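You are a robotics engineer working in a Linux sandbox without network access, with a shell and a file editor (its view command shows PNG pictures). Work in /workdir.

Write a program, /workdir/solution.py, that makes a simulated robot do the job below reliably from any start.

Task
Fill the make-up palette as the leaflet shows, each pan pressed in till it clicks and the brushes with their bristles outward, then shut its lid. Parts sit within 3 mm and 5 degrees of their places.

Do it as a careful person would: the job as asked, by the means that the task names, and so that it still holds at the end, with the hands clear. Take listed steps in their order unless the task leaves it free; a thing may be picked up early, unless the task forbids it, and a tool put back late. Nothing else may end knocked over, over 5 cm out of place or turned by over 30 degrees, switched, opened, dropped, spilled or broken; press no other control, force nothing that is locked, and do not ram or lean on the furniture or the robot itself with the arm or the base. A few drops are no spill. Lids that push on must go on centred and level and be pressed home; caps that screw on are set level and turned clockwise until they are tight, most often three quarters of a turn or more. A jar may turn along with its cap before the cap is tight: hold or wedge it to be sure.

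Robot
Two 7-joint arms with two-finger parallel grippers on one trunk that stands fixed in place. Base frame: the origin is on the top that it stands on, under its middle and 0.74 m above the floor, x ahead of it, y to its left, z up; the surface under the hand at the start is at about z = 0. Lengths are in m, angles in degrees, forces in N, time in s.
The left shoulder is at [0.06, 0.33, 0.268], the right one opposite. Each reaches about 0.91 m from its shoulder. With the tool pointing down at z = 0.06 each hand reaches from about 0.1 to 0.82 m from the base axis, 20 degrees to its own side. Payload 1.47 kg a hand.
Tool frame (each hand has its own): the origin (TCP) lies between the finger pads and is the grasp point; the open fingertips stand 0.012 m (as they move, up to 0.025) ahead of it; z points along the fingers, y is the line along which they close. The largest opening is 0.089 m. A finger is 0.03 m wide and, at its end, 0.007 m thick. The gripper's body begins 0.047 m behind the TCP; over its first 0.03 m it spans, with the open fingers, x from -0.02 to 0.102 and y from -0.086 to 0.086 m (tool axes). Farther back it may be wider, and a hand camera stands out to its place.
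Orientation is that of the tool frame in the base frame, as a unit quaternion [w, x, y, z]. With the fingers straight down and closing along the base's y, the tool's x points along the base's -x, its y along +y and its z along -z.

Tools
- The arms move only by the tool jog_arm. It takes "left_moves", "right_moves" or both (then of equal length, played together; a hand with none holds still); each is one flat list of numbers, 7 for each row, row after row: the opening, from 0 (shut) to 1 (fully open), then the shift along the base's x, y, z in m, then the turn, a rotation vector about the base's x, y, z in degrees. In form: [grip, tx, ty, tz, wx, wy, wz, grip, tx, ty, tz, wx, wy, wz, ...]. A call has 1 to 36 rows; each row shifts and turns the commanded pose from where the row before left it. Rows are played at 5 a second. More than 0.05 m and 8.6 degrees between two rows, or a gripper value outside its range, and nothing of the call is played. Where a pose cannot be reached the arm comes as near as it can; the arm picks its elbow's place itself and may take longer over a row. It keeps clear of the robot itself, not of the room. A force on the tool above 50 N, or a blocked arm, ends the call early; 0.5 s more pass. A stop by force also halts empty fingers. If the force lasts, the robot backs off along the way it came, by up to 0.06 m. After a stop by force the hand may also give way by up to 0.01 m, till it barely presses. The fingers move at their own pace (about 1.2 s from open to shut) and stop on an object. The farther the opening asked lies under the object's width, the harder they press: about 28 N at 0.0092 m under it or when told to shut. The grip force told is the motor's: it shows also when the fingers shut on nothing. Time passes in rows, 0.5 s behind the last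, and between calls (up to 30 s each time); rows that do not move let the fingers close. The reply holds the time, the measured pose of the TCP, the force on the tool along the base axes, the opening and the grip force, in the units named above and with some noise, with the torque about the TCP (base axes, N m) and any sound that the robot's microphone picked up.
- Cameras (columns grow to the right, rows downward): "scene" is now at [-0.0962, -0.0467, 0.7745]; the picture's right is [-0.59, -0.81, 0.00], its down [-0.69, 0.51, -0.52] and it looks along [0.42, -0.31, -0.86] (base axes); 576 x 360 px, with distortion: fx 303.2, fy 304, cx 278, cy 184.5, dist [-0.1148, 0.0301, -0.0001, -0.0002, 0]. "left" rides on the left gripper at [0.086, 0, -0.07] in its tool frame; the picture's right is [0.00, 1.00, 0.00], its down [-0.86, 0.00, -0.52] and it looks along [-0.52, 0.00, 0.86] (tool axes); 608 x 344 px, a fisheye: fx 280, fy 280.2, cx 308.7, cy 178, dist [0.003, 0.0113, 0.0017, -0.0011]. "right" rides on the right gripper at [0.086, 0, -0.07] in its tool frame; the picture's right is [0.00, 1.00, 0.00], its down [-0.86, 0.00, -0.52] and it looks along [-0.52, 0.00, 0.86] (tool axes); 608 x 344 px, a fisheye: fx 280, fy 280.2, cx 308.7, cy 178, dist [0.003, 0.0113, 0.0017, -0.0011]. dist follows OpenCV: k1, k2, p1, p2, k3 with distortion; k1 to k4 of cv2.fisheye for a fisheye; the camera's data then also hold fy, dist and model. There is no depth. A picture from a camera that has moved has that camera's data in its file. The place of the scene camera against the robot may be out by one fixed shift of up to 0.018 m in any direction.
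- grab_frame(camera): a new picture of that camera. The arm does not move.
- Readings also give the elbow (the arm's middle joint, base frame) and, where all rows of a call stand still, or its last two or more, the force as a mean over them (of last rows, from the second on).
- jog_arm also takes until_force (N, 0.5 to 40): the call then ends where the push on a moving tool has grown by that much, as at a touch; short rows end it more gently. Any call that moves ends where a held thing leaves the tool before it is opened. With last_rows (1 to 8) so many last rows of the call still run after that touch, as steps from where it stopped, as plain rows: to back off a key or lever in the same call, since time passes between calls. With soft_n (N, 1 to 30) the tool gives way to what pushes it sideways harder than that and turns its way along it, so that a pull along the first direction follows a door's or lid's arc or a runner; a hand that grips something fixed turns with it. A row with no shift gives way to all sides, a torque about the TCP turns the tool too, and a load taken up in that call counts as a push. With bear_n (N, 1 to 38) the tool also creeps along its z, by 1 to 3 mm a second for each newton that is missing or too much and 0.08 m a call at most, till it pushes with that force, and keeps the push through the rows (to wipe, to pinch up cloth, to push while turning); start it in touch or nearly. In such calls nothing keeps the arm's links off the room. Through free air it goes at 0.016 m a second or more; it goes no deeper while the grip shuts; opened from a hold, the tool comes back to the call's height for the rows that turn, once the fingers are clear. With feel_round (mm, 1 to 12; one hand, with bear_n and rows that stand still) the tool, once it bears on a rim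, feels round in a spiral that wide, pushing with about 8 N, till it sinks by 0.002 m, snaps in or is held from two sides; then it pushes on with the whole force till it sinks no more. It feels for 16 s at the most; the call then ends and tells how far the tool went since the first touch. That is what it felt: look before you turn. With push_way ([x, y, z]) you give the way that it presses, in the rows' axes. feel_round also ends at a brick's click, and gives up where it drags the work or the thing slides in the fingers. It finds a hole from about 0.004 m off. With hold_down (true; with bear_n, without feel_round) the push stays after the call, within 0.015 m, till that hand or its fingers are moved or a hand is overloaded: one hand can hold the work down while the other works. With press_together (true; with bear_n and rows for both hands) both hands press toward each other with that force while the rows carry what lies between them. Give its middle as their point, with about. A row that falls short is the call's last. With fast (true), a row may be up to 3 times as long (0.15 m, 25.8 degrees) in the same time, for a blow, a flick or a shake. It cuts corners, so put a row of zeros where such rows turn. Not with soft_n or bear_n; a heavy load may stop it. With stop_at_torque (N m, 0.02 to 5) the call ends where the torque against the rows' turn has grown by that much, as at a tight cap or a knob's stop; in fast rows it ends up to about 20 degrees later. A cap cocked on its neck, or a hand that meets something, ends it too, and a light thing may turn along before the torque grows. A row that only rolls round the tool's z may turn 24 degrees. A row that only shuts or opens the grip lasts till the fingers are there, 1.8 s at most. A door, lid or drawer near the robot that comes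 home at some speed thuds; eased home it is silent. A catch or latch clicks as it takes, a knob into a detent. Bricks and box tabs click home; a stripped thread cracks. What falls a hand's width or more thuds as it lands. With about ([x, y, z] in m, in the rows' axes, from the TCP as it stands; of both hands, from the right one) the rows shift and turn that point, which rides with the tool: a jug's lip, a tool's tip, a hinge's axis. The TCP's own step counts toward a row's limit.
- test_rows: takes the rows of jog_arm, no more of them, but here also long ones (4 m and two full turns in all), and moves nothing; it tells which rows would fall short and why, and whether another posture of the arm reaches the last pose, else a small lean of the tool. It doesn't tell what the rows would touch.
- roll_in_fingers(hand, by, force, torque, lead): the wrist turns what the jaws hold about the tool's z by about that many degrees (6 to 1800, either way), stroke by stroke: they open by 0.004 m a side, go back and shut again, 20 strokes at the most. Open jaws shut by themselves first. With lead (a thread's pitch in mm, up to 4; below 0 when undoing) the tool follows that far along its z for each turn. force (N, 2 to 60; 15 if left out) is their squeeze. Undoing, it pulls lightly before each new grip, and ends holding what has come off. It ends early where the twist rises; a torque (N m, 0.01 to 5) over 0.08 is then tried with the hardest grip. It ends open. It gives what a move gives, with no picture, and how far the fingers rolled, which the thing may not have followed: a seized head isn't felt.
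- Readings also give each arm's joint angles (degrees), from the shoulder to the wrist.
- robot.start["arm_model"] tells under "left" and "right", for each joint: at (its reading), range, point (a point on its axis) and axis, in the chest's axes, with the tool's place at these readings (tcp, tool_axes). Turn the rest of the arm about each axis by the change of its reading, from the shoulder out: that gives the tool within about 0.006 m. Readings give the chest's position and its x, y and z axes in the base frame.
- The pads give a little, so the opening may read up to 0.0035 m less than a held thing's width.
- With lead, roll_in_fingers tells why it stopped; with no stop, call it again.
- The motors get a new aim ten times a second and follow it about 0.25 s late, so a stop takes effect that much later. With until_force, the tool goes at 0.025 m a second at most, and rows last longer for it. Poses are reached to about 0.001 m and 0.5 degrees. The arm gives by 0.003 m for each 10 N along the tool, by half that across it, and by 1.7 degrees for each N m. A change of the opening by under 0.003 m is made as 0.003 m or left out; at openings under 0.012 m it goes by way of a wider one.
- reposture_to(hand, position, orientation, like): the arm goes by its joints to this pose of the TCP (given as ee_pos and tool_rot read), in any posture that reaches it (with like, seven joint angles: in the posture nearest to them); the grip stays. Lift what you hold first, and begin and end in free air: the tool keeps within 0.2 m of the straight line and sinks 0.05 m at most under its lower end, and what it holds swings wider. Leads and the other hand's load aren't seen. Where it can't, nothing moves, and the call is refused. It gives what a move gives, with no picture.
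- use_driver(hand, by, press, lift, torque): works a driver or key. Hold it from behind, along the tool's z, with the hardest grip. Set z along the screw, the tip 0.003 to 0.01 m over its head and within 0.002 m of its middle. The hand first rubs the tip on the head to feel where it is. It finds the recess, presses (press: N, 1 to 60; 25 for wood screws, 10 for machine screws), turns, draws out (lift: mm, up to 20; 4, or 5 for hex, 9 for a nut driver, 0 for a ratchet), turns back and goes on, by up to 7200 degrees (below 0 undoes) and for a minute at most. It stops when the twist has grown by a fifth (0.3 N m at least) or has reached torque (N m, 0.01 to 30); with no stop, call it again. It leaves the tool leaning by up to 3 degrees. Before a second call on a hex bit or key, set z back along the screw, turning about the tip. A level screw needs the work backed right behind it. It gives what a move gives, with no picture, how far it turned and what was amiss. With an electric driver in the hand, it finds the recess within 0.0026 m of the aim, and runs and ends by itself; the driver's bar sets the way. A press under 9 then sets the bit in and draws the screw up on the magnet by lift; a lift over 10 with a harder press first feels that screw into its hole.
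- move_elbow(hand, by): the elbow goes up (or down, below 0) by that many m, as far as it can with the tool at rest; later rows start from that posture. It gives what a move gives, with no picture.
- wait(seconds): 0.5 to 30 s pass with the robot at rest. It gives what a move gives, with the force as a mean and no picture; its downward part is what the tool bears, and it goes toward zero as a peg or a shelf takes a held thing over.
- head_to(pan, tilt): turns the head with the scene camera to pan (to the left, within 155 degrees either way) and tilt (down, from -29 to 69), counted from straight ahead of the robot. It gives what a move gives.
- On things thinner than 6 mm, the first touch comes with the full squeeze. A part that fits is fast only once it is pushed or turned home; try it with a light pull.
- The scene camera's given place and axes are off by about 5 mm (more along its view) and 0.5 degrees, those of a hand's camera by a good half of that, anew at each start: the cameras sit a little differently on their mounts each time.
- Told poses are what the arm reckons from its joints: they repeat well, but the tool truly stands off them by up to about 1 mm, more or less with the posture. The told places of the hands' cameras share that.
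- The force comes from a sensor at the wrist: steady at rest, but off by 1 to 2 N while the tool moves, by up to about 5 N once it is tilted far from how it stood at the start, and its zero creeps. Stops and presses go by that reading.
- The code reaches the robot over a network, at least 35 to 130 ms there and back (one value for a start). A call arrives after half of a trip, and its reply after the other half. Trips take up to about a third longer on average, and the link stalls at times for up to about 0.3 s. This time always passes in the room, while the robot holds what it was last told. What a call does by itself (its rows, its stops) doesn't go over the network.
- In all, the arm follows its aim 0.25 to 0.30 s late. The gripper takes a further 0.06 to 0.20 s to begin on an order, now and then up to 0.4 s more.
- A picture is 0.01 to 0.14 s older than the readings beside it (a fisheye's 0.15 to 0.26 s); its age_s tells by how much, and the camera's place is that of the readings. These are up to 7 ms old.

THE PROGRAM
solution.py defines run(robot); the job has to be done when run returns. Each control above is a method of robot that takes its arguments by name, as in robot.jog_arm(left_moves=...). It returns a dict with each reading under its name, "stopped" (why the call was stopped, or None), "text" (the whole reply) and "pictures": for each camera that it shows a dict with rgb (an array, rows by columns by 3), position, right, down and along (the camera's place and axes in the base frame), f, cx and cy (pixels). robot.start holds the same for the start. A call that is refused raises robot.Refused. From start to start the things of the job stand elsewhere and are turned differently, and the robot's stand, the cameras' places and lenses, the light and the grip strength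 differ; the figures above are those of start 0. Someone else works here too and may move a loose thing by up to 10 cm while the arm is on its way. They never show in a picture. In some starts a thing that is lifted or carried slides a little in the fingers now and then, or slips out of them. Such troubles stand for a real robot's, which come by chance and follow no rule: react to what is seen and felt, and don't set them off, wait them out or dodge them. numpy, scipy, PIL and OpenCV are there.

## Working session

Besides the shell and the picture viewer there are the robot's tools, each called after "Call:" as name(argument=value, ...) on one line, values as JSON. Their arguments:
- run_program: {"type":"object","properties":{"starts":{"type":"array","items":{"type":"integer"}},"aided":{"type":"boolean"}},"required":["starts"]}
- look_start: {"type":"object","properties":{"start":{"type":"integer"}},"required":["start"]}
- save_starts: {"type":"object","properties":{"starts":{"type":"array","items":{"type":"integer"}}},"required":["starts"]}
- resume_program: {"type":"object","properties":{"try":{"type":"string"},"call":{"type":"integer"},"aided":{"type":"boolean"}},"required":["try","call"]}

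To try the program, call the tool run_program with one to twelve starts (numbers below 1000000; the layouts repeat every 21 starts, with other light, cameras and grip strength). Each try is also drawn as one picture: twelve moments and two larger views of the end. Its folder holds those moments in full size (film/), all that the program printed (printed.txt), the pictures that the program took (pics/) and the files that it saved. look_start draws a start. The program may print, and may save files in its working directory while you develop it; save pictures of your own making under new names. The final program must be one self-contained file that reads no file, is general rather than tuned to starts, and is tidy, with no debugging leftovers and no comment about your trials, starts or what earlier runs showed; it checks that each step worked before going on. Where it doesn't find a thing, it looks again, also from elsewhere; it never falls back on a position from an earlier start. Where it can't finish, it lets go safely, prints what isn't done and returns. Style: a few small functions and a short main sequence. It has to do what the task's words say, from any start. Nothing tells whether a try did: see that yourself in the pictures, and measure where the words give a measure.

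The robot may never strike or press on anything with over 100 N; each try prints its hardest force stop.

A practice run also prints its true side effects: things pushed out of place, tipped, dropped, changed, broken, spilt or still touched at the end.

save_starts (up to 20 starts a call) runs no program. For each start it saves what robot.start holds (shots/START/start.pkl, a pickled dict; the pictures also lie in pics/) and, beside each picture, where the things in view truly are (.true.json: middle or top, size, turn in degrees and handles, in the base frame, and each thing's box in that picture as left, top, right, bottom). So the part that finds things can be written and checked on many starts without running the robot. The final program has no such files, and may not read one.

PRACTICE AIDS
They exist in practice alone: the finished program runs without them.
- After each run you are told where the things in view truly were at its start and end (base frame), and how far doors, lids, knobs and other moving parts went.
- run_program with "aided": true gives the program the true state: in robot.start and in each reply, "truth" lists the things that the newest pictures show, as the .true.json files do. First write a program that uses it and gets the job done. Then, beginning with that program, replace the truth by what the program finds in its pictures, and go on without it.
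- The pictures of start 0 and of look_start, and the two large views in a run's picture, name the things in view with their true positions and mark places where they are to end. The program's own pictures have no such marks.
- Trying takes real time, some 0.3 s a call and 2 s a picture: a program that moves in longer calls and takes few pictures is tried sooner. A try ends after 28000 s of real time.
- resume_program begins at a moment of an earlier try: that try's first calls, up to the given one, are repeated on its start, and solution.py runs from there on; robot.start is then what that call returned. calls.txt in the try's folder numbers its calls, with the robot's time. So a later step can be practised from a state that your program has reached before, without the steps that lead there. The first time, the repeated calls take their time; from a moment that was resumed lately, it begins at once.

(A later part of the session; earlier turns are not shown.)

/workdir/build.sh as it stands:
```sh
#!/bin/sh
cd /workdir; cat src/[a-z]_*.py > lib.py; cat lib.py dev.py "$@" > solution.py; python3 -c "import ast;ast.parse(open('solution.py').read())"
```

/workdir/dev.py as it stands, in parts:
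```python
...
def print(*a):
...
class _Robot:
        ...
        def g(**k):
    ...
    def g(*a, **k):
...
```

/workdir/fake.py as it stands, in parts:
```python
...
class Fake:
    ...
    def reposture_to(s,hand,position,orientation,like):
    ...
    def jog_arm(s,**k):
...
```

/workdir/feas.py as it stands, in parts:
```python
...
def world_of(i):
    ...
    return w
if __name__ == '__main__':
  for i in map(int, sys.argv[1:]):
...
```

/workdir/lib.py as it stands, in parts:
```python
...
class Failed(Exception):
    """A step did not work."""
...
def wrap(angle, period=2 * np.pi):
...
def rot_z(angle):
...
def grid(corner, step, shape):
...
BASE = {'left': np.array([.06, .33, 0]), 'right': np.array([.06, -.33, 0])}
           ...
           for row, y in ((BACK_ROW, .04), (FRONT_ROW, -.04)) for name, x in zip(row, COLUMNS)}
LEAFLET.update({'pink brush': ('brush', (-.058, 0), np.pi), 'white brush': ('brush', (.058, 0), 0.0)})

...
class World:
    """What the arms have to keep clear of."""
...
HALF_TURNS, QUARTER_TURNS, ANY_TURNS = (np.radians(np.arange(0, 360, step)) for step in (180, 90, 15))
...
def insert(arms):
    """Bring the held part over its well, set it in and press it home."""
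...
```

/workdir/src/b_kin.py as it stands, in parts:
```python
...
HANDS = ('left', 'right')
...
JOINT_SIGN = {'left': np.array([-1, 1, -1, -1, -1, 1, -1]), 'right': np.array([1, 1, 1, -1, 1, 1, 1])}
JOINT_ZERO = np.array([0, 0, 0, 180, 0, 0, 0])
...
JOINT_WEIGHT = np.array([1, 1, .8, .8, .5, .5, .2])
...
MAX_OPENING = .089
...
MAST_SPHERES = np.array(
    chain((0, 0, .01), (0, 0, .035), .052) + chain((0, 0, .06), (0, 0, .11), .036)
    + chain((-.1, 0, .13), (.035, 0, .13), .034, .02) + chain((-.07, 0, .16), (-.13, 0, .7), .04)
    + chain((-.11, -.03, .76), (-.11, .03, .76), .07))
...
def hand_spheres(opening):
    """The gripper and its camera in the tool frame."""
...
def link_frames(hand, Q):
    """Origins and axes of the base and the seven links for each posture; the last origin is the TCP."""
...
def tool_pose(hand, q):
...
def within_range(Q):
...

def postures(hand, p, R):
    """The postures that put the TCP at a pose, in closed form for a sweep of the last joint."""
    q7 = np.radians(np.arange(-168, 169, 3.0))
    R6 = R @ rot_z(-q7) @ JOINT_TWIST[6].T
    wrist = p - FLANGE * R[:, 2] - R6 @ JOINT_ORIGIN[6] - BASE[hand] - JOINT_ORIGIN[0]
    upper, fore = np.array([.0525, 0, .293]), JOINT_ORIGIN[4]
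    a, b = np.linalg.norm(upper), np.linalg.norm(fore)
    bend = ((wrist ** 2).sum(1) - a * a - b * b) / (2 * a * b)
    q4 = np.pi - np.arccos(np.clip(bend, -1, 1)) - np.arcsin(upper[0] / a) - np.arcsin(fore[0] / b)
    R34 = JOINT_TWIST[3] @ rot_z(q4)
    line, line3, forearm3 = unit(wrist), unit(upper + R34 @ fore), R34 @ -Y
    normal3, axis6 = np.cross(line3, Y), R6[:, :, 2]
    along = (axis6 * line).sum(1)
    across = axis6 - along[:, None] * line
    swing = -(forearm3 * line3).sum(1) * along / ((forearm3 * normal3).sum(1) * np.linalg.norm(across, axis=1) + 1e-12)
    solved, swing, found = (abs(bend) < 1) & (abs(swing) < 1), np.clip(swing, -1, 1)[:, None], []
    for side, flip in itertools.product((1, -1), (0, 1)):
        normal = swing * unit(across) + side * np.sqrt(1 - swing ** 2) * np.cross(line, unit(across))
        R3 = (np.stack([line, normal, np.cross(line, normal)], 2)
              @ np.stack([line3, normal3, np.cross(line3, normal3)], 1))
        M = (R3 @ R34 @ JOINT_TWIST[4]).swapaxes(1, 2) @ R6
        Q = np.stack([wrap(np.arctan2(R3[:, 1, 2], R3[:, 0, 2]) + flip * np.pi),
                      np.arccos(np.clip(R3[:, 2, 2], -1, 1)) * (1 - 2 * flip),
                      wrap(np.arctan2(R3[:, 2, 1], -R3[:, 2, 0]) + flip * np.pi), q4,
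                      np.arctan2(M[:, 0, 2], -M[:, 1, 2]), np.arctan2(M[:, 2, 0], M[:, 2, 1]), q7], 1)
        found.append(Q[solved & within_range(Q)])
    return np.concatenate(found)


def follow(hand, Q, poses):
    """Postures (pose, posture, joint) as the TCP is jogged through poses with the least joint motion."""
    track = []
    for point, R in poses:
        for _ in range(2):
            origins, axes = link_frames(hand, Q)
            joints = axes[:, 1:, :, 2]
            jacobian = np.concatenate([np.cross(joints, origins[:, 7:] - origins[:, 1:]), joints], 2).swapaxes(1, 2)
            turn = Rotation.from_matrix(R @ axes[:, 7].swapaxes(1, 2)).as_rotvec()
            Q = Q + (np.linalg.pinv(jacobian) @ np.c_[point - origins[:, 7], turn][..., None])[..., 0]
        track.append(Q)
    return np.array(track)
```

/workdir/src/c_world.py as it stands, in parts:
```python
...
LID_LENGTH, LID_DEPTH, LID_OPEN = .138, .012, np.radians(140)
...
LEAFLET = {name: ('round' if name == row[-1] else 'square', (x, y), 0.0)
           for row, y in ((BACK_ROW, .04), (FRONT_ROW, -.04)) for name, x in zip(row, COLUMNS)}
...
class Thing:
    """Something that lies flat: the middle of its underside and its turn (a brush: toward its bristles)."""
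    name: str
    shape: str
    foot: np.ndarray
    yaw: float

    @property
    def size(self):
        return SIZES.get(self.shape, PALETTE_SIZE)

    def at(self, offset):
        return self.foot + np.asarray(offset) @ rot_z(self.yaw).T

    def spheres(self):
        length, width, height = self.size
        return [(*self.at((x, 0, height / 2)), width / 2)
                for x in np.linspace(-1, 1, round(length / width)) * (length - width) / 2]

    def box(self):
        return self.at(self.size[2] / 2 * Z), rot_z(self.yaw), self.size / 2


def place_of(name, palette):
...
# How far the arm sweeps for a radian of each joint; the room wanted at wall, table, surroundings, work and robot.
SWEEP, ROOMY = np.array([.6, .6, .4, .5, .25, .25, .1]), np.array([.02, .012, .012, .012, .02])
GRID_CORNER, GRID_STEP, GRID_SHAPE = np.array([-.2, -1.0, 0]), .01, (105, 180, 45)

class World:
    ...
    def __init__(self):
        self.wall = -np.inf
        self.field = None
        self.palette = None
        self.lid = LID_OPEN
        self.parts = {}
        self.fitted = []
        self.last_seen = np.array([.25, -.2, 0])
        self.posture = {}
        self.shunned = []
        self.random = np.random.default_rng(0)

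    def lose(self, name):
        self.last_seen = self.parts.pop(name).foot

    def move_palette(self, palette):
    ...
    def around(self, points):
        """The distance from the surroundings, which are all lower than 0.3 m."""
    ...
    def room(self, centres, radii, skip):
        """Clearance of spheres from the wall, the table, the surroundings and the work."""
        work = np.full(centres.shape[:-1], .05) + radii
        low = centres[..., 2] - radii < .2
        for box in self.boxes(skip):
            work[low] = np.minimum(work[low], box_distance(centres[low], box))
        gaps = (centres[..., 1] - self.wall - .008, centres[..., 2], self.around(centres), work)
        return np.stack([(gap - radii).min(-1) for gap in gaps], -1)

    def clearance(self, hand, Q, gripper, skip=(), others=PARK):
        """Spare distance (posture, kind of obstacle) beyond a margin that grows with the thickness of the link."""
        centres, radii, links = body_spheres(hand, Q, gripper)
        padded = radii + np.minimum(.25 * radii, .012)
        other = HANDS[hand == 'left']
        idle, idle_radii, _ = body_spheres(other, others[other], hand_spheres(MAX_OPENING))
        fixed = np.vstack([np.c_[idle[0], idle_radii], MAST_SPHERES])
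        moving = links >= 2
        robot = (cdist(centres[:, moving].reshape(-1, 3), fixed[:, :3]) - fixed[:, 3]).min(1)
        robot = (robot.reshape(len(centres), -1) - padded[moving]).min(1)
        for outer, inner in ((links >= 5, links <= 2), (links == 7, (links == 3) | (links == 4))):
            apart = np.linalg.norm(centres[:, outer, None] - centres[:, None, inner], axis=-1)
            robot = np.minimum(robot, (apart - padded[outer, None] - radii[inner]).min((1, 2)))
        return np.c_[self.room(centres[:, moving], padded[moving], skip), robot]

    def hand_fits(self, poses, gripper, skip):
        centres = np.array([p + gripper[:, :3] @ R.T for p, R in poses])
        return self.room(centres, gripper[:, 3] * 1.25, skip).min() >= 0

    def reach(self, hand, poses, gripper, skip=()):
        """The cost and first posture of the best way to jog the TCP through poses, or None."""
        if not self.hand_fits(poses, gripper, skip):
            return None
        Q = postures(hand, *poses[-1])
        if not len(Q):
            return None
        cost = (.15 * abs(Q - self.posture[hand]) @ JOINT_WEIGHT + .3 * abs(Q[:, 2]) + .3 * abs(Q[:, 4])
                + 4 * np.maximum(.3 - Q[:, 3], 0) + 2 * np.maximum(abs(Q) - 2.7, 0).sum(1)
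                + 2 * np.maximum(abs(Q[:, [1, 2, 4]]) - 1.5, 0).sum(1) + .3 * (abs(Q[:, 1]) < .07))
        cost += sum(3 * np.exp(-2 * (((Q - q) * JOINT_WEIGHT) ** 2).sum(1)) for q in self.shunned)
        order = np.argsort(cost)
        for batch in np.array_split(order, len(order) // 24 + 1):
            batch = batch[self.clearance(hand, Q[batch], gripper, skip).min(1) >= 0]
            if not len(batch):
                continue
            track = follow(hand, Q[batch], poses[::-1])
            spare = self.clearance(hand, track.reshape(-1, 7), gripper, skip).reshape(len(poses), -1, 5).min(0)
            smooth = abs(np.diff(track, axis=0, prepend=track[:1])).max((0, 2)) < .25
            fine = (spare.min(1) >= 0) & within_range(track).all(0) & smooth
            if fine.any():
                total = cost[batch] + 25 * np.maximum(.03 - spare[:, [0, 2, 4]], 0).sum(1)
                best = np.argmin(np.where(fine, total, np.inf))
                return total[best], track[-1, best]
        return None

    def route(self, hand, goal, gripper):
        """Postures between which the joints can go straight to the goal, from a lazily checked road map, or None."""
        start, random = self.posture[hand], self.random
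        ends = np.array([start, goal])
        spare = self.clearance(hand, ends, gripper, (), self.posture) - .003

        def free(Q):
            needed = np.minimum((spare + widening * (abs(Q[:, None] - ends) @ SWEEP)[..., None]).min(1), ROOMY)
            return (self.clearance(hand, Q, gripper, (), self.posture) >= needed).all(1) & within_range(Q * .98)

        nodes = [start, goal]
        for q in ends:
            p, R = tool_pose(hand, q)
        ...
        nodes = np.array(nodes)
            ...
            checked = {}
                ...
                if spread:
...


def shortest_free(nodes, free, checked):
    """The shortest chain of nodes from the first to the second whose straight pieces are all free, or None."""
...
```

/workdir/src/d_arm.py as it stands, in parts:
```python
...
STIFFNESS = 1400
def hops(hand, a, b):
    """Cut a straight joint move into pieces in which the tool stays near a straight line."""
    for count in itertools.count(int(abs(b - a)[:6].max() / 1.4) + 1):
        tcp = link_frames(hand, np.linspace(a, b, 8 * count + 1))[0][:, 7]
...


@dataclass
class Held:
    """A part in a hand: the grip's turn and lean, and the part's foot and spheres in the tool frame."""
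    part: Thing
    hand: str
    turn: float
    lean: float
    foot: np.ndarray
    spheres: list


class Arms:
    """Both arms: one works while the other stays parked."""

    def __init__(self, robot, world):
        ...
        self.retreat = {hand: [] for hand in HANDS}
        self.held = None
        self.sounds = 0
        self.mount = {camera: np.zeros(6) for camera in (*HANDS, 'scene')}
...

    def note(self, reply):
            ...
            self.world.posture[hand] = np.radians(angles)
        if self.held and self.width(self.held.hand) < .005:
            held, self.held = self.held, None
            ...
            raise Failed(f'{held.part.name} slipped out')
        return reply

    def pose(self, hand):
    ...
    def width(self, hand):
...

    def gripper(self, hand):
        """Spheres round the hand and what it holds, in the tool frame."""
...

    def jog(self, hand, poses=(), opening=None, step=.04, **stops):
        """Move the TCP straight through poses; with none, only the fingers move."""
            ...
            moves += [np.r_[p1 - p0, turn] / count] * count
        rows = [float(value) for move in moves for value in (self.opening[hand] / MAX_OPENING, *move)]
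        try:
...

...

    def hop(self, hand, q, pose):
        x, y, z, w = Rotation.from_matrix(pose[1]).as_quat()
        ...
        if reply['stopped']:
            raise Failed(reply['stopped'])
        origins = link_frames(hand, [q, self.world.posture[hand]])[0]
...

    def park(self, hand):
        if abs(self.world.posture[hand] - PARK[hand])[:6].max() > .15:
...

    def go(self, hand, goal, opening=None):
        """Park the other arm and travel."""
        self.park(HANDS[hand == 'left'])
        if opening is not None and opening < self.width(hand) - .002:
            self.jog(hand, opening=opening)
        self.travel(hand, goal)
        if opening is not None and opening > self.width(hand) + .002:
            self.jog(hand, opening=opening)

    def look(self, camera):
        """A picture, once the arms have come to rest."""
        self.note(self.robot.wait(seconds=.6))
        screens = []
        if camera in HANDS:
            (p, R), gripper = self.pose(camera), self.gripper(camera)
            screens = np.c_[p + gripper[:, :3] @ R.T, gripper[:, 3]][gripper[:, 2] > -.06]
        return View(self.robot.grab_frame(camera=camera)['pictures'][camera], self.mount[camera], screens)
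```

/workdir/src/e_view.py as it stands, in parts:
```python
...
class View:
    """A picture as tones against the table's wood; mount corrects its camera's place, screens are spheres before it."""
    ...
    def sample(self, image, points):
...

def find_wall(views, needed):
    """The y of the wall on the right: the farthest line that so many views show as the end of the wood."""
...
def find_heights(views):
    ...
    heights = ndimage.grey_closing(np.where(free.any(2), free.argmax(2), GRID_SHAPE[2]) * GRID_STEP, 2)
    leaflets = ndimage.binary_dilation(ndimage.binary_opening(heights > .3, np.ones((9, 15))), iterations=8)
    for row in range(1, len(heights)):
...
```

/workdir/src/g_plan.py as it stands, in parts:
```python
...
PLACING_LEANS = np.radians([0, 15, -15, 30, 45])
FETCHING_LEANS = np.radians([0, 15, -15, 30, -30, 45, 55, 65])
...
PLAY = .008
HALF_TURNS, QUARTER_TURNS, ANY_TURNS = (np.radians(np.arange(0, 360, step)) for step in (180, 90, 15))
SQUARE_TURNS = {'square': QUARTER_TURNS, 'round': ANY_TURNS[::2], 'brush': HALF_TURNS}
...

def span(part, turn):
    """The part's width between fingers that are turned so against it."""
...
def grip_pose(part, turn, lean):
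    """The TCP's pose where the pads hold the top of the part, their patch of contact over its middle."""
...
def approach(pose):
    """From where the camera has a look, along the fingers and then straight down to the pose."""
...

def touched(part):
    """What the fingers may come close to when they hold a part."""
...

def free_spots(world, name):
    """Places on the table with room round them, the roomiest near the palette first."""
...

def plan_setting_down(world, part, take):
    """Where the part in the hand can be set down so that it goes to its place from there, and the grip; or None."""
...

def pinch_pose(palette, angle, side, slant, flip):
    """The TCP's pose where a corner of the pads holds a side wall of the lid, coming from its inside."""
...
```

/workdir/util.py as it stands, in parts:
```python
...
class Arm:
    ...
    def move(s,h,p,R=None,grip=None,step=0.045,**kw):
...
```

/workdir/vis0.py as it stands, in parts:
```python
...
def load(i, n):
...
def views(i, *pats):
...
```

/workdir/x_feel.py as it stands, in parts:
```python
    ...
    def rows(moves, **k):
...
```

```bash
cd /workdir && cp -r src src_bak2 && python3 - <<'E'
import re
def sub(path, old, new, count=1):
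    s=open(path).read(); assert old in s, (path, old[:60]); open(path,'w').write(s.replace(old,new,count))
def between(path, a, b, new):
    s=open(path).read(); i=s.index(a); j=s.index(b,i) if b else len(s); open(path,'w').write(s[:i]+new+s[j:])

# kinematics
sub('src/b_kin.py', "            Q = Q + (np.linalg.pinv(jacobian) @ np.c_[point - origins[:, 7], turn][..., None])[..., 0]\n",
"""            error = np.c_[point - origins[:, 7], turn][..., None]
            Q = Q + (jacobian * np.linalg.solve(jacobian @ jacobian.swapaxes(1, 2) + 1e-7 * np.eye(6), error)).sum(1)
""")
sub('src/b_kin.py', "def postures(hand, p, R):", '''def strain(Q):
    """How awkward postures are: twisted, folded or near the joints' ends."""
    return (.3 * abs(Q[..., [2, 4]]).sum(-1) + 2 * np.maximum(abs(Q[..., [1, 2, 4]]) - 1.5, 0).sum(-1)
            + 4 * np.maximum(.3 - Q[..., 3], 0) + 2 * np.maximum(abs(Q) - 2.7, 0).sum(-1))


def postures(hand, p, R):''')

# world
W='src/c_world.py'
sub(W, '''    """Something that lies flat: the middle of its underside and its turn (a brush: toward its bristles)."""
    name: str
    shape: str
    foot: np.ndarray
    yaw: float
''', '''    """The middle of a thing's underside and its turn (a brush: toward its bristles); a stray may lie askew."""
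    name: str
    shape: str
    foot: np.ndarray
    yaw: float
    stray: bool = False
''')
sub(W, "np.array([.02, .012, .012, .012, .02])", "np.array([.025, .012, .012, .012, .03])")
sub(W, """        self.wall = -np.inf
        self.field = None
        self.palette = None
""", """        self.wall, self.far_wall = -np.inf, np.inf
        self.field = None
        self.palette = None
        self.palette_lost = self.palette_fresh = False
""")
sub(W, """    def lose(self, name):
""", """    def with_lid(self, angle):
        world = copy.copy(self)
        world.lid = angle
        return world

    def lose(self, name):
""")
sub(W, "        gaps = (centres[..., 1] - self.wall - .008, centres[..., 2], self.around(centres), work)\n",
"""        walls = np.minimum(centres[..., 1] - self.wall - .008, self.far_wall - centres[..., 0])
        gaps = (walls, centres[..., 2], self.around(centres), work)
""")
sub(W, "        fixed = np.vstack([np.c_[idle[0], idle_radii], MAST_SPHERES])\n", "        fixed = np.vstack([np.c_[idle[0], idle_radii], MAST_SPHERES]) + (0, 0, 0, .008)\n")
between(W, "    def reach(self", "    def route(self", '''    def reach(self, hand, poses, gripper, skip=(), onward=()):
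        """The cost and first posture of the best way to jog the TCP through poses, then back and onward; or None."""
        way = [*poses[::-1], *onward]
        if not self.hand_fits(way, gripper, skip) or not len(Q := postures(hand, *way[0])):
            return None
        track = follow(hand, Q[strain(Q) < strain(Q).min() + 4], way)
        first, ends = track[len(poses) - 1], track[[0, -1]]
        cost = .15 * abs(first - self.posture[hand]) @ JOINT_WEIGHT + .3 * (abs(first[:, 1]) < .07) + strain(track).max(0)
        for q in self.shunned:
            cost += 3 * np.exp(-2 * (((track - q) * JOINT_WEIGHT) ** 2).sum(2).min(0))
        sound = within_range(track).all(0) & (abs(np.diff(track, axis=0, prepend=track[:1])).max((0, 2)) < .25)
        order = np.argsort(np.where(sound, cost, np.inf))[:sound.sum()]
        for batch in (order[start:start + 24] for start in range(0, len(order), 24)):
            spare = np.minimum(*(self.clearance(hand, Q, gripper, skip) for Q in ends[:, batch]))
            total = cost[batch] + 25 * np.maximum(.03 - spare[:, [0, 2, 4]], 0).sum(1)
            ranked = [index for index in np.argsort(total) if spare[index].min() >= 0]
            for index in ranked[::len(ranked) // 4 + 1]:
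                if self.clearance(hand, track[:, batch[index]], gripper, skip).min() >= 0:
                    return total[index], first[batch[index]]
        return None

''')
sub(W, '''    def route(self, hand, goal, gripper):
        """Postures between which the joints can go straight to the goal, from a lazily checked road map, or None."""''',
'''    def route(self, hand, goal, gripper, refused):
        """Postures between which the joints can go straight to the goal, off the refused moves; or None."""''')
sub(W, "            return (self.clearance(hand, Q, gripper, (), self.posture) >= needed).all(1) & within_range(Q * .98)\n",
"""            clear = (self.clearance(hand, Q, gripper, (), self.posture) >= needed).all(1) & within_range(Q * .98)
            for a, b in refused:
                clear &= abs(Q - (a + b) / 2) @ SWEEP > .3 * abs(b - a) @ SWEEP
            return clear
""")

# arms
A='src/d_arm.py'
sub(A, "itertools.count(int(abs(b - a)[:6].max() / 1.4) + 1)", "itertools.count(int(max(abs(b - a)[:6].max() / 1.4, abs(b - a)[6] / 2.8)) + 1)")
between(A, "@dataclass\nclass Held", "class Arms", '''@dataclass
class Held:
    """A part in a hand: where it lay, the plan for it, and its foot and spheres in the tool frame."""
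    part: Thing
    plan: 'Plan'
    foot: np.ndarray
    spheres: np.ndarray


''')
between(A, "        if self.held and self.width(self.held.hand) < .005:", "        return reply", '''        if self.held and (self.width(self.held.plan.hand) < .005 or 'left the tool' in str(reply.get('stopped'))):
            held, self.held = self.held, None
            self.world.last_seen = self.pose(held.plan.hand)[0]
            raise Failed(f'{held.part.name} slipped out')
''')
between(A, "    def gripper(self, hand):", "    def jog(self", "")
between(A, "        rows = [float(value)", "    def hop(self", '''        rows = [[self.opening[hand] / MAX_OPENING, *move.tolist()] for move in moves]
        for start in range(0, len(rows), 36):
            try:
                reply = self.note(self.robot.jog_arm(**{hand + '_moves': sum(rows[start:start + 36], [])}, **stops))
            except self.robot.Refused as reason:
                raise Failed(reason) from None
            if reply['stopped']:
                break
        return reply

    def check_way(self, hand, poses, skip):
        """Make sure that the whole arm would stay clear if it were jogged through poses; gives the last posture."""
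        track = follow(hand, self.world.posture[hand][None], poses)[:, 0]
        spare = self.world.clearance(hand, track, hand_spheres(self.width(hand)), skip, self.world.posture)
        if (spare.min(0) < (-.005, -.003, -.008, -.002, -.008)).any() or not within_range(track).all():
            self.world.shunned.append(track[-1])
            raise Failed(f'the way of the {hand} arm is not clear {spare.min(0).round(3)}')
        return track[-1]

    def glide(self, hand, poses, skip, **stops):
        """Jog through poses along a checked way, and see that the hand has got there or met the force asked."""
        last = self.check_way(hand, poses, skip)
        reply = self.jog(hand, poses, **stops)
        if not (stops and reply['stopped']) and np.linalg.norm(self.pose(hand)[0] - poses[-1][0]) > .004:
            self.world.shunned.append(last)
            raise Failed(f'the {hand} arm fell short')
        return reply

    def touch(self, hand, pose, force):
        """Lower the tool slowly to a little under a pose, until it meets that force; how far above the pose it rests."""
        p, R = pose
        self.jog(hand, [(p + .008 * Z, R), (p - (.004 + force / STIFFNESS) * Z, R)], step=.002, until_force=force)
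        return self.pose(hand)[0][2] - p[2]

    def retrace(self, hand, poses, opening=None):
        """Jog on through poses from the one that is nearest."""
        p, R = self.pose(hand)
        nearest = np.argmin([np.linalg.norm(point - p) + .05 * np.linalg.norm(axes - R) for point, axes in poses])
        self.jog(hand, poses[nearest:], opening)

    def back_off(self, hand, opening=None):
        """Go back the way that the hand has come down."""
        poses, self.retreat[hand] = self.retreat[hand], []
        if poses:
            self.retrace(hand, poses, opening)

''')
between(A, "    def hop(self", "    def park(self", '''    def hop(self, hand, q):
        """Go straight by the joints to a posture; tells whether the arm has got there."""
        p, R = tool_pose(hand, q)
        x, y, z, w = Rotation.from_matrix(R).as_quat()
        like = (np.degrees(q) - JOINT_ZERO) * JOINT_SIGN[hand]
        try:
            reply = self.note(self.robot.reposture_to(hand=hand, position=p.tolist(),
                                                      orientation=[w, x, y, z], like=like.tolist()))
        except self.robot.Refused:
            self.refused.append((self.world.posture[hand], q))
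            return False
        if reply['stopped']:
            self.refused.append((self.world.posture[hand], q))
            raise Failed(reply['stopped'])
        origins = link_frames(hand, [q, self.world.posture[hand]])[0]
        return abs(origins[0] - origins[1]).max() < .04 and abs(self.world.posture[hand] - q).max() < .6

    def travel(self, hand, goal):
        """Go by the joints to a posture, around everything known; plan anew where the arm strays or refuses."""
        self.refused = []
        self.world.shunned.append(goal)
        for _ in range(3):
            path = self.world.route(hand, goal, hand_spheres(self.width(hand)), self.refused)
            if path is None:
                break
            if all(self.hop(hand, q) for a, b in itertools.pairwise(path) for q in hops(hand, a, b)):
                self.world.shunned.pop()
                return
        raise Failed(f'the {hand} arm found no way')

''')
sub(A, "        self.held = None\n        self.sounds", "        self.refused = []\n        self.held = None\n        self.sounds")
sub(A, "            self.refused.append((self.world.posture[hand], q))\n            raise Failed(reply", "            raise Failed(reply")
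between(A, "    def go(self", None, '''    def go(self, hand, goal, opening=None):
        """Park the other arm and travel with the fingers a little open, then set them to an opening."""
        self.park(HANDS[hand == 'left'])
        opening = self.width(hand) if opening is None else opening
        if abs(max(opening, .018) - self.width(hand)) > .002:
            self.jog(hand, opening=max(opening, .018))
        self.travel(hand, goal)
        if opening < .01:
            self.jog(hand, opening=opening)

    def look(self, camera):
        """A picture, once the arms have come to rest."""
        self.note(self.robot.wait(seconds=.6))
        screens = []
        if camera in HANDS:
            p, R = self.pose(camera)
            spheres = np.vstack([hand_spheres(self.width(camera)), *(self.held.spheres if self.held else ())])
            screens = np.c_[p + spheres[:, :3] @ R.T, spheres[:, 3]][spheres[:, 2] > -.06]
        return View(self.robot.grab_frame(camera=camera)['pictures'][camera], self.mount[camera], screens)
''')

# views
V='src/e_view.py'
between(V, "def find_wall(", "    leaflets = ", '''def find_wall(views, way, needed):
    """How far the table's wood reaches in a direction, where it meets a wall: the farthest that so many views show."""
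    table, ends = grid(np.array([-.08, -1.1, 0]), .004, (250, 330, 1))[:, :, 0], []
    for view in views:
        wood = ndimage.binary_opening(view.sample(view.wood, table), np.ones((5, 5)))
        farthest = np.where(wood, table @ way, 0).max(abs(way).argmax())
        if farthest.max() > .3:
            ends.append(np.percentile(farthest[farthest > .3], 90))
    if len(ends) < needed:
        raise Failed('the table is not in view')
    return sorted(ends)[-needed]


def find_heights(views):
    """How high things may stand: all is free from the lowest point up through which the table has been seen."""
    tops, hidden = grid(GRID_CORNER, GRID_STEP, (*GRID_SHAPE[:2], 1))[:, :, 0], np.ones(GRID_SHAPE[:2], bool)
    insides = [cv2.distanceTransform(view.wood, cv2.DIST_L2, 3) for view in views]
    for _ in range(GRID_SHAPE[2]):
        for view, inside in zip(views, insides):
            points, margin = tops[hidden], .007 if view.picture['model'] == 'fisheye' else .03
            needed = margin * view.picture['f'] / np.linalg.norm(points - view.position, axis=-1)
            hidden[hidden] = view.sample(inside, points) <= np.maximum(needed, 4)
        tops[hidden, 2] += GRID_STEP
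    heights = ndimage.grey_closing(tops[..., 2], 2)
''')
E
cat > t39.py <<'E'
from vis0 import *
import time
for i in range(20):
    t=time.time(); w,H=pickle.load(open(f'data/{i}/H.pkl','rb')); V=views(i,'scene?','left?','right?','cal*'); H2=find_heights(V); t=time.time()-t
    print(i,'old %.3f new %.3f %.3f'%(w,-find_wall(views(i,'right?'),-Y,1),-find_wall(V[3:],-Y,3)),'scene %.3f %.3f far %.3f %.3f'%(-find_wall(views(i,'pre?')[:2],-Y,2),-find_wall(V[:3],-Y,2),find_wall(views(i,'pre?')[:2],X,2),find_wall(V[:3],X,2)),'dH %.3f'%abs(H-H2).mean(),'t %.1f'%t)
E
./build.sh; python3 t39.py
```

```text
0 old -0.684 new -0.684 -0.676 scene -0.688 -0.688 far 0.760 0.760 dH 0.014 t 0.8
1 old -0.484 new -0.484 -0.476 scene -0.464 -0.464 far 0.756 0.760 dH 0.013 t 0.9
2 old -0.480 new -0.480 -0.480 scene -0.480 -0.484 far 0.756 0.756 dH 0.009 t 0.9
3 old -0.536 new -0.536 -0.532 scene -0.528 -0.524 far 0.756 0.760 dH 0.009 t 0.8
4 old -0.780 new -0.780 -0.784 scene -0.784 -0.784 far 0.756 0.768 dH 0.021 t 0.8
5 old -0.784 new -0.780 -0.780 scene -0.780 -0.780 far 0.740 0.748 dH 0.031 t 0.7
6 old -0.684 new -0.684 -0.684 scene -0.676 -0.680 far 0.756 0.752 dH 0.014 t 0.8
7 old -0.484 new -0.484 -0.492 scene -0.492 -0.492 far 0.764 0.768 dH 0.015 t 0.8
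8 old -0.532 new -0.532 -0.532 scene -0.550 -0.556 far 0.732 0.736 dH 0.025 t 0.8
9 old -0.580 new -0.580 -0.580 scene -0.564 -0.568 far 0.748 0.756 dH 0.010 t 0.8
10 old -0.536 new -0.536 -0.536 scene -0.536 -0.536 far 0.712 0.712 dH 0.013 t 0.9
11 old -0.588 new -0.588 -0.580 scene -0.564 -0.564 far 0.756 0.760 dH 0.016 t 0.9
12 old -0.584 new -0.584 -0.584 scene -0.604 -0.604 far 0.764 0.776 dH 0.017 t 0.8
13 old -0.580 new -0.580 -0.584 scene -0.580 -0.584 far 0.764 0.764 dH 0.013 t 0.8
14 old -0.532 new -0.532 -0.532 scene -0.528 -0.528 far 0.724 0.764 dH 0.013 t 0.9
15 old -0.476 new -0.476 -0.484 scene -0.480 -0.480 far 0.764 0.776 dH 0.011 t 0.8
16 old -0.784 new -0.784 -0.780 scene -0.784 -0.784 far 0.752 0.752 dH 0.020 t 0.8
17 old -0.784 new -0.784 -0.784 scene -0.768 -0.768 far 0.744 0.752 dH 0.019 t 0.7
18 old -0.588 new -0.588 -0.580 scene -0.588 -0.588 far 0.752 0.756 dH 0.014 t 0.9
19 old -0.588 new -0.588 -0.588 scene -0.580 -0.580 far 0.756 0.752 dH 0.010 t 0.9
```

```bash
cd /workdir && cat src_bak2/[a-z]_*.py > oldlib.py && python3 - <<'E'
from vis0 import *
import oldlib
for i in (0,5):
    V=views(i,'scene?','left?','right?','cal*'); print(abs(find_heights(V)-oldlib.find_heights(V)).max())
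E
python3 - <<'E'
def sub(path, old, new, count=1):
    s=open(path).read(); assert old in s, (path, old[:60]); open(path,'w').write(s.replace(old,new,count))
def between(path, a, b, new):
    s=open(path).read(); i=s.index(a); j=s.index(b,i) if b else len(s); open(path,'w').write(s[:i]+new+s[j:])
P='/workdir/src/g_plan.py'
between(P, "@dataclass\nclass Grip", "def span(", '''@dataclass
class Grip:
    """How a hand gets at a part: the tool's turn against it, its lean, and the posture that it starts from."""
    part: Thing
    hand: str
    turn: float
    lean: float
    cost: float
    posture: np.ndarray


@dataclass
class Plan:
    """The grips where a part lies and where it goes, and the TCP's poses from above the one to above the other."""
    take: Grip
    put: Grip
    carry: list

    @property
    def hand(self):
        return self.take.hand


''')
between(P, "def touched(part)", "def free_spots(", '''def touched(*parts):
    """What the fingers may come close to when they hold a part."""
    return [part.name for part in parts] + ['palette'] * any(part.foot[2] > .004 for part in parts)


def grips(world, part, hand, lean, turns):
    """The ways in which a hand gets at a part, the best first."""
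    found = []
    for turn in turns:
        gripper = hand_spheres(span(part, turn) + PLAY)
        way = world.reach(hand, approach(grip_pose(part, turn, lean)), gripper, touched(part))
        if way:
            found.append(Grip(part, hand, turn, lean, way[0] + 1.5 * abs(lean), way[1]))
    return sorted(found, key=lambda grip: grip.cost)


def carries(take, put):
    """Ways that keep a part level from above one grip to above another: round the arm's base, ever higher or wider."""
    (p0, R0), (p1, R1) = (approach(grip_pose(grip.part, grip.turn, grip.lean))[0] for grip in (take, put))
    base = BASE[take.hand]
    a, b = complex(*(p0 - base)[:2]), complex(*(p1 - base)[:2])
    expected = np.angle(b / a) - (put.posture[6] - take.posture[6])
    turn = expected + wrap(Rotation.from_matrix(R1 @ R0.T).as_rotvec()[2] - expected)
    for lift, bulge in ((0, 0), (.06, 0), (.03, .08), (.12, .03), (.06, -.08), (.2, .08)):
        shares = np.linspace(0, 1, int(max((1.3 * abs(b - a) + 2 * abs(bulge)) / .03, abs(turn) / .13)) + 2)
        track = a * (b / a) ** shares
        track += bulge * np.sin(np.pi * shares) * track / abs(track)
        across = [(base + (point.real, point.imag, max(p0[2], p1[2]) + lift), rot_z(share * turn) @ R0)
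                  for point, share in zip(track, shares)]
        ups = np.arange(0, lift, .03)
        yield [*((p0 + up * Z, R0) for up in ups), *across, *((p1 + up * Z, R1) for up in ups[::-1])]


def plan_transfer(world, takes, puts):
    """The plan that joins the best suited of these grips by a clear carry, or None."""
    pairs = [(take, put) for take in takes for put in puts if take.part.shape != 'brush' or take.turn == put.turn]
    pairs.sort(key=lambda pair: pair[0].cost + pair[1].cost + .2 * abs(pair[0].posture - pair[1].posture) @ JOINT_WEIGHT)
    for take, put in pairs[:4]:
        down, into = (approach(grip_pose(grip.part, grip.turn, grip.lean)) for grip in (take, put))
        gripper, skip = hand_spheres(span(take.part, take.turn) + PLAY), touched(take.part, put.part)
        load = np.vstack([gripper, take.part.spheres(*down[-1])]) + (0, 0, 0, .003)
        for carry in carries(take, put):
            if world.hand_fits(carry[1:-1] or carry, load, [take.part.name]) and (
                    way := world.reach(take.hand, down, gripper, skip, [*carry, *into])):
                return Plan(replace(take, cost=way[0] + 1.5 * abs(take.lean), posture=way[1]), put, carry)
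    return None


def plan_fitting(world, part):
    """The best plan that takes a part straight to its place, or None."""
    place, plans, turns = place_of(part.name, world.palette), [], SQUARE_TURNS[part.shape]
    for lean, hand in itertools.product(PLACING_LEANS, HANDS[::-1]):
        takes = grips(world, part, hand, lean, turns)
        if takes and (plan := plan_transfer(world, takes, grips(world, place, hand, lean, turns))):
            plans.append(plan)
        if any(plan.take.cost < 1.8 + 1.5 * abs(lean) for plan in plans):
            break
    return min((plan for plan in plans if plan.take.cost < 5), key=lambda plan: plan.take.cost, default=None)


def plan_fetching(world, part):
    """Grips of any kind that get a part from where it lies, the best first."""
    found = []
    for turns in (SQUARE_TURNS[part.shape], ANY_TURNS)[:1 + (part.shape != 'brush')]:
        for lean in FETCHING_LEANS:
            found += [grip for hand in HANDS for grip in grips(world, part, hand, lean, turns)[:2]]
            if any(grip.cost < 2.5 for grip in found):
                return sorted(found, key=lambda grip: grip.cost)
    return sorted(found, key=lambda grip: grip.cost)


''')
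between(P, "def plan_setting_down(", "def pinch_pose(", '''def plan_setting_down(world, take):
    """The plan that takes a part to a free spot from where it goes on to its place, or at least to one; or None."""
    options, part = [], take.part
    for spot, room in itertools.islice(free_spots(world, part.name), 12):
        if room < part.size[0] / 2 + .015 or np.linalg.norm(spot - part.foot) < .04:
            continue
        turned = (Thing(part.name, part.shape, spot, part.yaw + turn) for turn in ANY_TURNS[::3])
        puts = [put for there in turned for put in grips(world, there, take.hand, take.lean, [take.turn])]
        if plan := plan_transfer(world, [take], puts):
            onward = plan_fitting(world.with_lid(LID_OPEN), plan.put.part)
            options.append((plan.take.cost + (onward.take.cost if onward else 10), plan))
            if min(cost for cost, _ in options) < take.cost + 1.5 + .7 * len(options):
                break
    return min(options, key=lambda option: option[0])[1] if options else None


''')
sub('/workdir/src/c_world.py', '''    def spheres(self):
        length, width, height = self.size
        return [(*self.at((x, 0, height / 2)), width / 2)
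''', '''    def spheres(self, origin=0, axes=np.eye(3)):
        length, width, height = self.size
        return [(*(self.at((x, 0, height / 2)) - origin) @ axes, width / 2)
''')
sub('/workdir/src/d_arm.py', "*(self.held.spheres if self.held else ())", "*(self.held.spheres if self.held else [])")
sub('/workdir/src/d_arm.py', '''    """A part in a hand: where it lay, the plan for it, and its foot and spheres in the tool frame."""
    part: Thing
    plan: 'Plan'
    foot: np.ndarray
    spheres: np.ndarray''', '''    """A part in a hand: where it lay, the plan for it, and its foot and spheres in the tool frame."""
    part: Thing
    plan: 'Plan'
    foot: np.ndarray
    spheres: list''')
E
cd /workdir; cat > t40.py <<'E'
# offline feasibility of the whole sequence of transfers
from feas import *
def desc(p): return '%s%d/%d n%d c%.1f'%(p.hand[0].upper(),np.degrees(p.take.lean),np.degrees(p.put.turn),len(p.carry),p.take.cost)
for i in map(int,sys.argv[1:]):
    w=world_of(i); w.far_wall=.72; out=[]; t0=time.time(); worst=0
    for name in LEAFLET:
        t=time.time(); p=plan_fitting(w,w.parts[name]); s=''
        if not p:
            for a in np.radians([140,88,70]):
                ww=w.with_lid(a); takes=plan_fetching(ww,w.parts[name])
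                if takes: break
            q=next(filter(None,(plan_setting_down(ww,take) for take in takes[:4])),None)
            s='[%d %s]'%(np.degrees(a),desc(q) if q else 'NONE%d'%len(takes))
            if q: w.parts[name]=q.put.part; p=plan_fitting(w,w.parts[name])
        worst=max(worst,time.time()-t)
        if s or not p or p.take.cost>2.5 or len(p.carry)>30: out.append(name[:4]+s+(desc(p) if p else 'FAIL'))
        if p: w.posture[p.hand]=p.put.posture
        w.fitted.append(name); w.move_palette(w.palette)
    print(i,'T%d/%d'%(time.time()-t0,worst),'; '.join(out),flush=True)
E
python3 - <<'E'
import sys; sys.path.insert(0,'/workdir')
import os; os.chdir('/workdir'); os.system('./build.sh')
from vis0 import *
for i in range(20):
    V=views(i,'scene?','left?','right?','cal*'); pickle.dump((-find_wall(V[3:],-Y,3),find_heights(V)),open(f'data/{i}/H.pkl','wb'))
E
export OMP_NUM_THREADS=1 OPENBLAS_NUM_THREADS=1; (timeout 550 python3 t40.py 0 1 2 3 4 5 6 7 8 9 > f1.txt 2>&1 &) ; timeout 550 python3 t40.py 10 11 12 13 14 15 16 17 18 19 > f2.txt 2>&1; sleep 5; cat f1.txt f2.txt
```

```text
0.12000000000000005
0.12000000000000005
0 T32/15 copp[140 R-29/315 n10 c2.6]R0/180 n12 c0.6; plum[140 L-29/300 n8 c1.8]R0/180 n13 c0.7; frosR45/180 n17 c3.7; poppR14/119 n37 c2.1
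1 T86/58 plumR45/180 n22 c4.2; fros[70 NONE0]FAIL; moss[140 R45/330 n28 c2.9]R0/0 n7 c0.4; lago[140 R65/270 n9 c4.8]L0/0 n12 c0.3; popp[140 L-29/150 n14 c1.7]L0/330 n15 c0.3; whit[140 R14/0 n42 c1.9]R0/180 n13 c0.8
2 T31/18 chamL45/0 n22 c2.8; coppL45/180 n12 c4.4; coco[140 L55/330 n7 c3.0]R0/0 n13 c0.3; petaR29/210 n15 c2.5; mossL45/180 n18 c2.9
3 T29/12 peta[140 L55/285 n40 c3.6]L0/180 n15 c0.8; frosR14/90 n50 c2.0; moss[140 R-29/0 n8 c3.2]R14/180 n13 c1.4; pinkR0/0 n42 c1.2
4 T20/4 plumR45/0 n19 c3.5; peta[88 R0/180 n18 c0.7]R0/0 n7 c0.5; frosR29/90 n48 c2.6; slatR45/0 n12 c3.2; lagoR29/0 n22 c3.3; poppR-14/210 n20 c2.6; pink[88 R0/0 n17 c1.0]L0/0 n16 c1.3; whitR0/0 n31 c1.5
5 T19/12 cham[140 R55/225 n8 c4.0]R0/0 n15 c1.0; plum[140 R-29/135 n23 c2.4]R0/0 n9 c0.6; lagoR14/0 n11 c2.6; pinkR-14/0 n43 c3.1
6 T17/4 lagoR29/180 n15 c2.5; whit[88 R45/180 n22 c2.3]R0/0 n17 c1.8
7 T9/2 whit[140 R0/180 n21 c6.4]R0/180 n22 c0.5
10 T51/25 peta[70 R0/29 n8 c1.3]R0/180 n7 c1.2; frosR45/180 n17 c3.0; moss[70 NONE0]FAIL; whit[140 R0/0 n27 c3.3]R14/180 n25 c1.8
11 T23/13 gilt[88 R-14/90 n24 c1.1]R0/0 n11 c1.1; coco[88 R0/90 n25 c1.1]R0/0 n12 c1.0; lago[140 R-14/29 n14 c1.7]R0/180 n7 c1.1; navy[140 R45/239 n34 c2.8]R0/180 n14 c0.2; whitR14/180 n15 c2.6
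12 T13/4 coppR45/180 n11 c3.6; petaR45/210 n17 c3.5; mossR45/180 n18 c3.0
13 T25/17 coppR29/180 n13 c2.6; petaR45/150 n15 c2.9; lago[140 R-29/119 n20 c2.6]R14/180 n12 c1.5
14 T10/4 coppR45/180 n19 c2.7; frosR14/0 n38 c1.9; lago[88 R-14/270 n18 c1.4]R0/0 n11 c1.1; pink[70 R29/180 n42 c4.2]R0/180 n16 c0.4; whit[70 NONE0]FAIL
15 T15/6 gilt[88 L45/270 n8 c2.6]R0/0 n11 c0.5; plum[70 NONE0]FAIL; petaR45/239 n10 c2.7
16 T50/40 cocoR45/180 n18 c3.3; petaR29/150 n16 c3.0; moss[140 R65/300 n27 c2.9]R0/0 n18 c1.2; navy[140 L-29/150 n15 c3.2]L14/180 n33 c1.8; whitR29/180 n30 c2.7
17 T33/16 fros[88 R29/270 n34 c2.2]L-14/270 n6 c1.7; slat[140 R0/0 n33 c1.6]FAIL; mossR45/0 n15 c3.4; lagoR29/0 n37 c3.0; navyR-14/180 n41 c3.3; pinkR45/180 n13 c4.5
18 T40/21 frosR45/180 n22 c2.8; mossR29/180 n13 c2.7; lago[140 R55/14 n11 c3.5]R14/180 n12 c1.5
19 T34/18 copp[140 R55/150 n26 c3.3]R0/0 n9 c0.4; lago[140 R-29/14 n14 c2.6]R0/180 n11 c1.4
```

```bash
cd /workdir && cat > t41.py <<'E'
from feas import *
import oldlib, lib
for i,name in ((1,'frost'),(10,'moss'),(14,'white brush'),(15,'plum')):
    w=world_of(i); w.far_wall=.72
    for n in list(LEAFLET)[:list(LEAFLET).index(name)]: w.fitted.append(n)
    w.move_palette(w.palette); part=w.parts[name]
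    print(i,name,part.foot.round(3),round(np.degrees(part.yaw)),'wall',round(w.wall,3),'pal',w.palette.foot.round(2),'in pal frame',((part.foot-w.palette.foot)@rot_z(w.palette.yaw)).round(3),'around %.3f'%w.around((part.foot+.01*Z)[None])[0],{n:round(np.linalg.norm(p.foot-part.foot),3) for n,p in w.parts.items() if 0<np.linalg.norm(p.foot-part.foot)<.09})
    o=oldlib.World(); o.__dict__.update(w.__dict__)
    for a in (140,88,70):
        o.lid=np.radians(a); g=oldlib.plan_fetching(o,part)
        print('  old',a,[(x.hand,round(np.degrees(x.turn)),round(np.degrees(x.lean)),round(x.cost,1),np.degrees(x.posture).round().astype(int).tolist()) for x in g[:2]])
        if g: break
E
python3 t41.py | sed 's/np.float64(\([^)]*\))/\1/g'
```

```text
1 frost [ 0.042 -0.244  0.   ] 26 wall -0.476 pal [ 0.28 -0.07  0.  ] in pal frame [ 0.239 -0.17   0.   ] around 0.204 {}
  old 140 []
  old 88 []
  old 70 []
10 moss [ 0.059 -0.445  0.   ] 174 wall -0.536 pal [ 0.24 -0.16  0.  ] in pal frame [ 0.276 -0.191  0.   ] around 0.043 {}
  old 140 []
  old 88 []
  old 70 []
14 white brush [ 0.168 -0.318  0.   ] -42 wall -0.532 pal [ 0.28 -0.12  0.  ] in pal frame [ 0.198 -0.109  0.   ] around 0.089 {}
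  old 140 []
  old 88 []
  old 70 []
15 plum [0.113 0.244 0.   ] -116 wall -0.484 pal [ 0.28 -0.09  0.  ] in pal frame [-0.286 -0.243  0.   ] around 0.017 {}
  old 140 []
  old 88 []
  old 70 []
```

```bash
cd /workdir && cat > t41.py <<'E'
from feas import *
def diag(w,part,leans=np.radians([0,15,-15,30,-30,-45,45,55,65,72])):
    res=[]
    for h in HANDS:
      for lean in leans:
        for turn in (HALF_TURNS if part.shape=='brush' else ANY_TURNS):
            g=hand_spheres(span(part,turn)+PLAY); P=approach(grip_pose(part,turn,lean))
            room=w.room(np.array([p+g[:,:3]@R.T for p,R in P]),g[:,3]*1.25,touched(part)).min(0)
            if room.min()<-.012: continue
            Q=postures(h,*P[-1])[::2]
            if not len(Q): continue
            T=follow(h,Q,P[::-1]); ok=within_range(T).all(0)
            if not ok.any(): continue
            s=np.minimum(w.clearance(h,T[0,ok],g,touched(part)),w.clearance(h,T[-1,ok],g,touched(part))); sc=s.copy(); sc[:,1]+=.02*(sc[:,1]>0); sc[:,3]+=.02*(sc[:,3]>0)
            k=(sc.min(1)-.001*strain(Q[ok])).argmax(); res.append((sc[k].min(),h,round(np.degrees(lean)),round(np.degrees(turn)),(s[k]*1e3).round().astype(int).tolist(),round(strain(Q[ok][k]),1),np.degrees(Q[ok][k]).round().astype(int).tolist()))
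    for r in sorted(res,key=lambda r:-r[0])[:3]: print('   ',*r[1:])
if __name__=='__main__':
  for i,name in ((1,'frost'),(10,'moss'),(14,'white brush'),(15,'plum')):
    w=world_of(i); w.far_wall=.72
    for n in list(LEAFLET)[:list(LEAFLET).index(name)]: w.fitted.append(n)
    w.move_palette(w.palette); part=w.parts[name]; print(i,name); diag(w,part)
E
python3 t41.py | sed 's/np.float64(\([^)]*\))/\1/g'; python3 sm.py 027_start1 | grep -i frost | cut -c1-200
```

```text
1 frost
    right 45 60 [45, 7, 96, 50, -5] 0.8 [-10, 39, 88, 16, -33, 73, -144]
    right -45 240 [44, -3, 42, 35, -5] 0.4 [63, -4, 29, 14, 7, 63, 0]
    right 55 45 [72, 7, 92, 50, -7] 0.5 [5, 25, 68, 21, -14, 69, -156]
10 moss
    right 65 180 [-2, 5, 11, 25, -3] 0.4 [42, 38, -60, 20, 10, 65, 144]
    right 55 180 [1, 6, 21, 40, -6] 0.7 [71, 76, -71, 17, 48, 82, 108]
    right -45 0 [-3, -3, 17, 16, -8] 1.2 [-87, -17, 52, 5, -12, 55, -24]
14 white brush
    right 45 0 [2, 6, 48, 50, -2] 0.8 [78, 74, -86, 21, 60, 110, 141]
    right -45 180 [2, -2, 48, 50, -2] 0.6 [-85, -9, 66, 15, 24, 65, 0]
    right -30 180 [48, 6, 56, 50, -4] 1.8 [99, 89, -94, 9, 70, 115, -33]
15 plum
    right 65 60 [57, 4, -1, 4, 0] 0.4 [4, 82, 66, 49, 1, -11, -96]
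    left 65 60 [354, 4, -1, 4, 8] 0.4 [4, 39, -54, 35, 24, 84, 153]
    left 65 75 [319, 5, -3, 7, 1] 0.4 [14, 37, -53, 34, 19, 81, 153]
```

```bash
cd /workdir && python3 - <<'E'
def sub(path, old, new, count=1):
    s=open(path).read(); assert old in s, (path, old[:60]); open(path,'w').write(s.replace(old,new,count))
def between(path, a, b, new):
    s=open(path).read(); i=s.index(a); j=s.index(b,i) if b else len(s); open(path,'w').write(s[:i]+new+s[j:])
W='src/c_world.py'
sub(W,"GRID_CORNER, GRID_STEP, GRID_SHAPE =","# How much of the margin from each of these may be given up where there is no other way.\nSLACK = np.array([.003, 0, .004, 0, .008])\nGRID_CORNER, GRID_STEP, GRID_SHAPE =")
sub(W,"return self.room(centres, gripper[:, 3] * 1.25, skip).min() >= 0","return (self.room(centres, gripper[:, 3] * 1.25, skip) >= -SLACK[:4]).all()")
between(W,"        order = np.argsort(np.where(sound","    def route(",'''        order, found = np.argsort(np.where(sound, cost, np.inf))[:sound.sum()], []
        for batch in (order[start:start + 24] for start in range(0, len(order), 24)):
            if any(total < cost[batch[0]] + 1 for total, _ in found):
                break
            spare = np.minimum(*(self.clearance(hand, Q, gripper, skip) for Q in ends[:, batch]))
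            ranked = [i for i in np.argsort(cost[batch] + crowding(spare)) if (spare[i] >= -SLACK).all()]
            for index in batch[ranked[::len(ranked) // 4 + 1]]:
                least = self.clearance(hand, track[:, index], gripper, skip).min(0)
                if (least >= -SLACK).all():
                    found.append((cost[index] + crowding(least), first[index]))
                    break
        return min(found, key=lambda way: way[0], default=None)

''')
sub(W,"def shortest_free(",'''def crowding(spare):
    """The cost of coming close to the walls, the surroundings or the robot."""
    return (25 * np.maximum(.03 - spare, 0) + 400 * np.maximum(-spare, 0))[..., [0, 2, 4]].sum(-1)


def shortest_free(''')
sub('src/d_arm.py',"(spare.min(0) < (-.005, -.003, -.008, -.002, -.008)).any()","(spare.min(0) < -SLACK - (.004, .003, .006, .002, .006)).any()")
E
./build.sh; export OMP_NUM_THREADS=1 OPENBLAS_NUM_THREADS=1; (timeout 550 python3 t40.py 1 10 > f1.txt 2>&1 &) ; timeout 550 python3 t40.py 14 15 17 > f2.txt 2>&1; sleep 20; cat f1.txt f2.txt; cat > t42.py <<'E'
from t41 import *
w=world_of(17); w.far_wall=.72; print(w.palette)
for n in list(LEAFLET)[:7]: w.fitted.append(n)
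w.move_palette(w.palette); diag(w,place_of('slate',w.palette),PLACING_LEANS)
E
python3 t42.py | sed 's/np.float64(\([^)]*\))/\1/g'
```

```text
1 T40/20 cocoR14/180 n38 c1.8; plumR45/180 n22 c4.1; fros[140 R45/59 n21 c6.8]R0/270 n8 c0.6; moss[140 R45/330 n28 c3.4]R0/0 n9 c0.4; lago[140 L55/270 n8 c3.7]L0/0 n12 c0.3; navyR14/180 n42 c1.6; poppR45/119 n10 c3.8; whit[140 R14/0 n42 c1.9]R0/180 n13 c1.0
14 T9/3 coppR45/180 n19 c2.7; lago[88 R-14/270 n8 c1.4]R0/180 n11 c1.1; pink[70 R29/180 n17 c2.8]R0/0 n16 c1.1; whit[140 R45/0 n14 c5.3]L0/180 n20 c1.7
15 T14/6 gilt[88 L45/270 n8 c2.6]R0/0 n11 c0.5; plum[140 L65/59 n15 c5.0]R0/0 n16 c0.9
17 T33/16 fros[88 R29/270 n34 c2.7]L-14/270 n6 c1.7; slat[140 R0/0 n33 c1.6]FAIL; mossR45/0 n15 c3.4; lagoR29/0 n37 c3.0; navyR-14/180 n41 c3.3; pinkR45/180 n13 c4.5
Thing(name='palette', shape='palette', foot=array([ 0.221, -0.395,  0.   ]), yaw=-1.6057029118347832, stray=False)
    right 45 45 [187, 15, 151, 0, 2] 0.5 [49, -18, -81, 16, -3, 62, -156]
    right 45 30 [95, 15, 181, 4, 1] 0.7 [-144, 81, 81, 18, -52, 89, -105]
    right 45 150 [364, 15, 66, 4, 1] 0.7 [-36, -19, 76, 14, 0, 60, 153]
```

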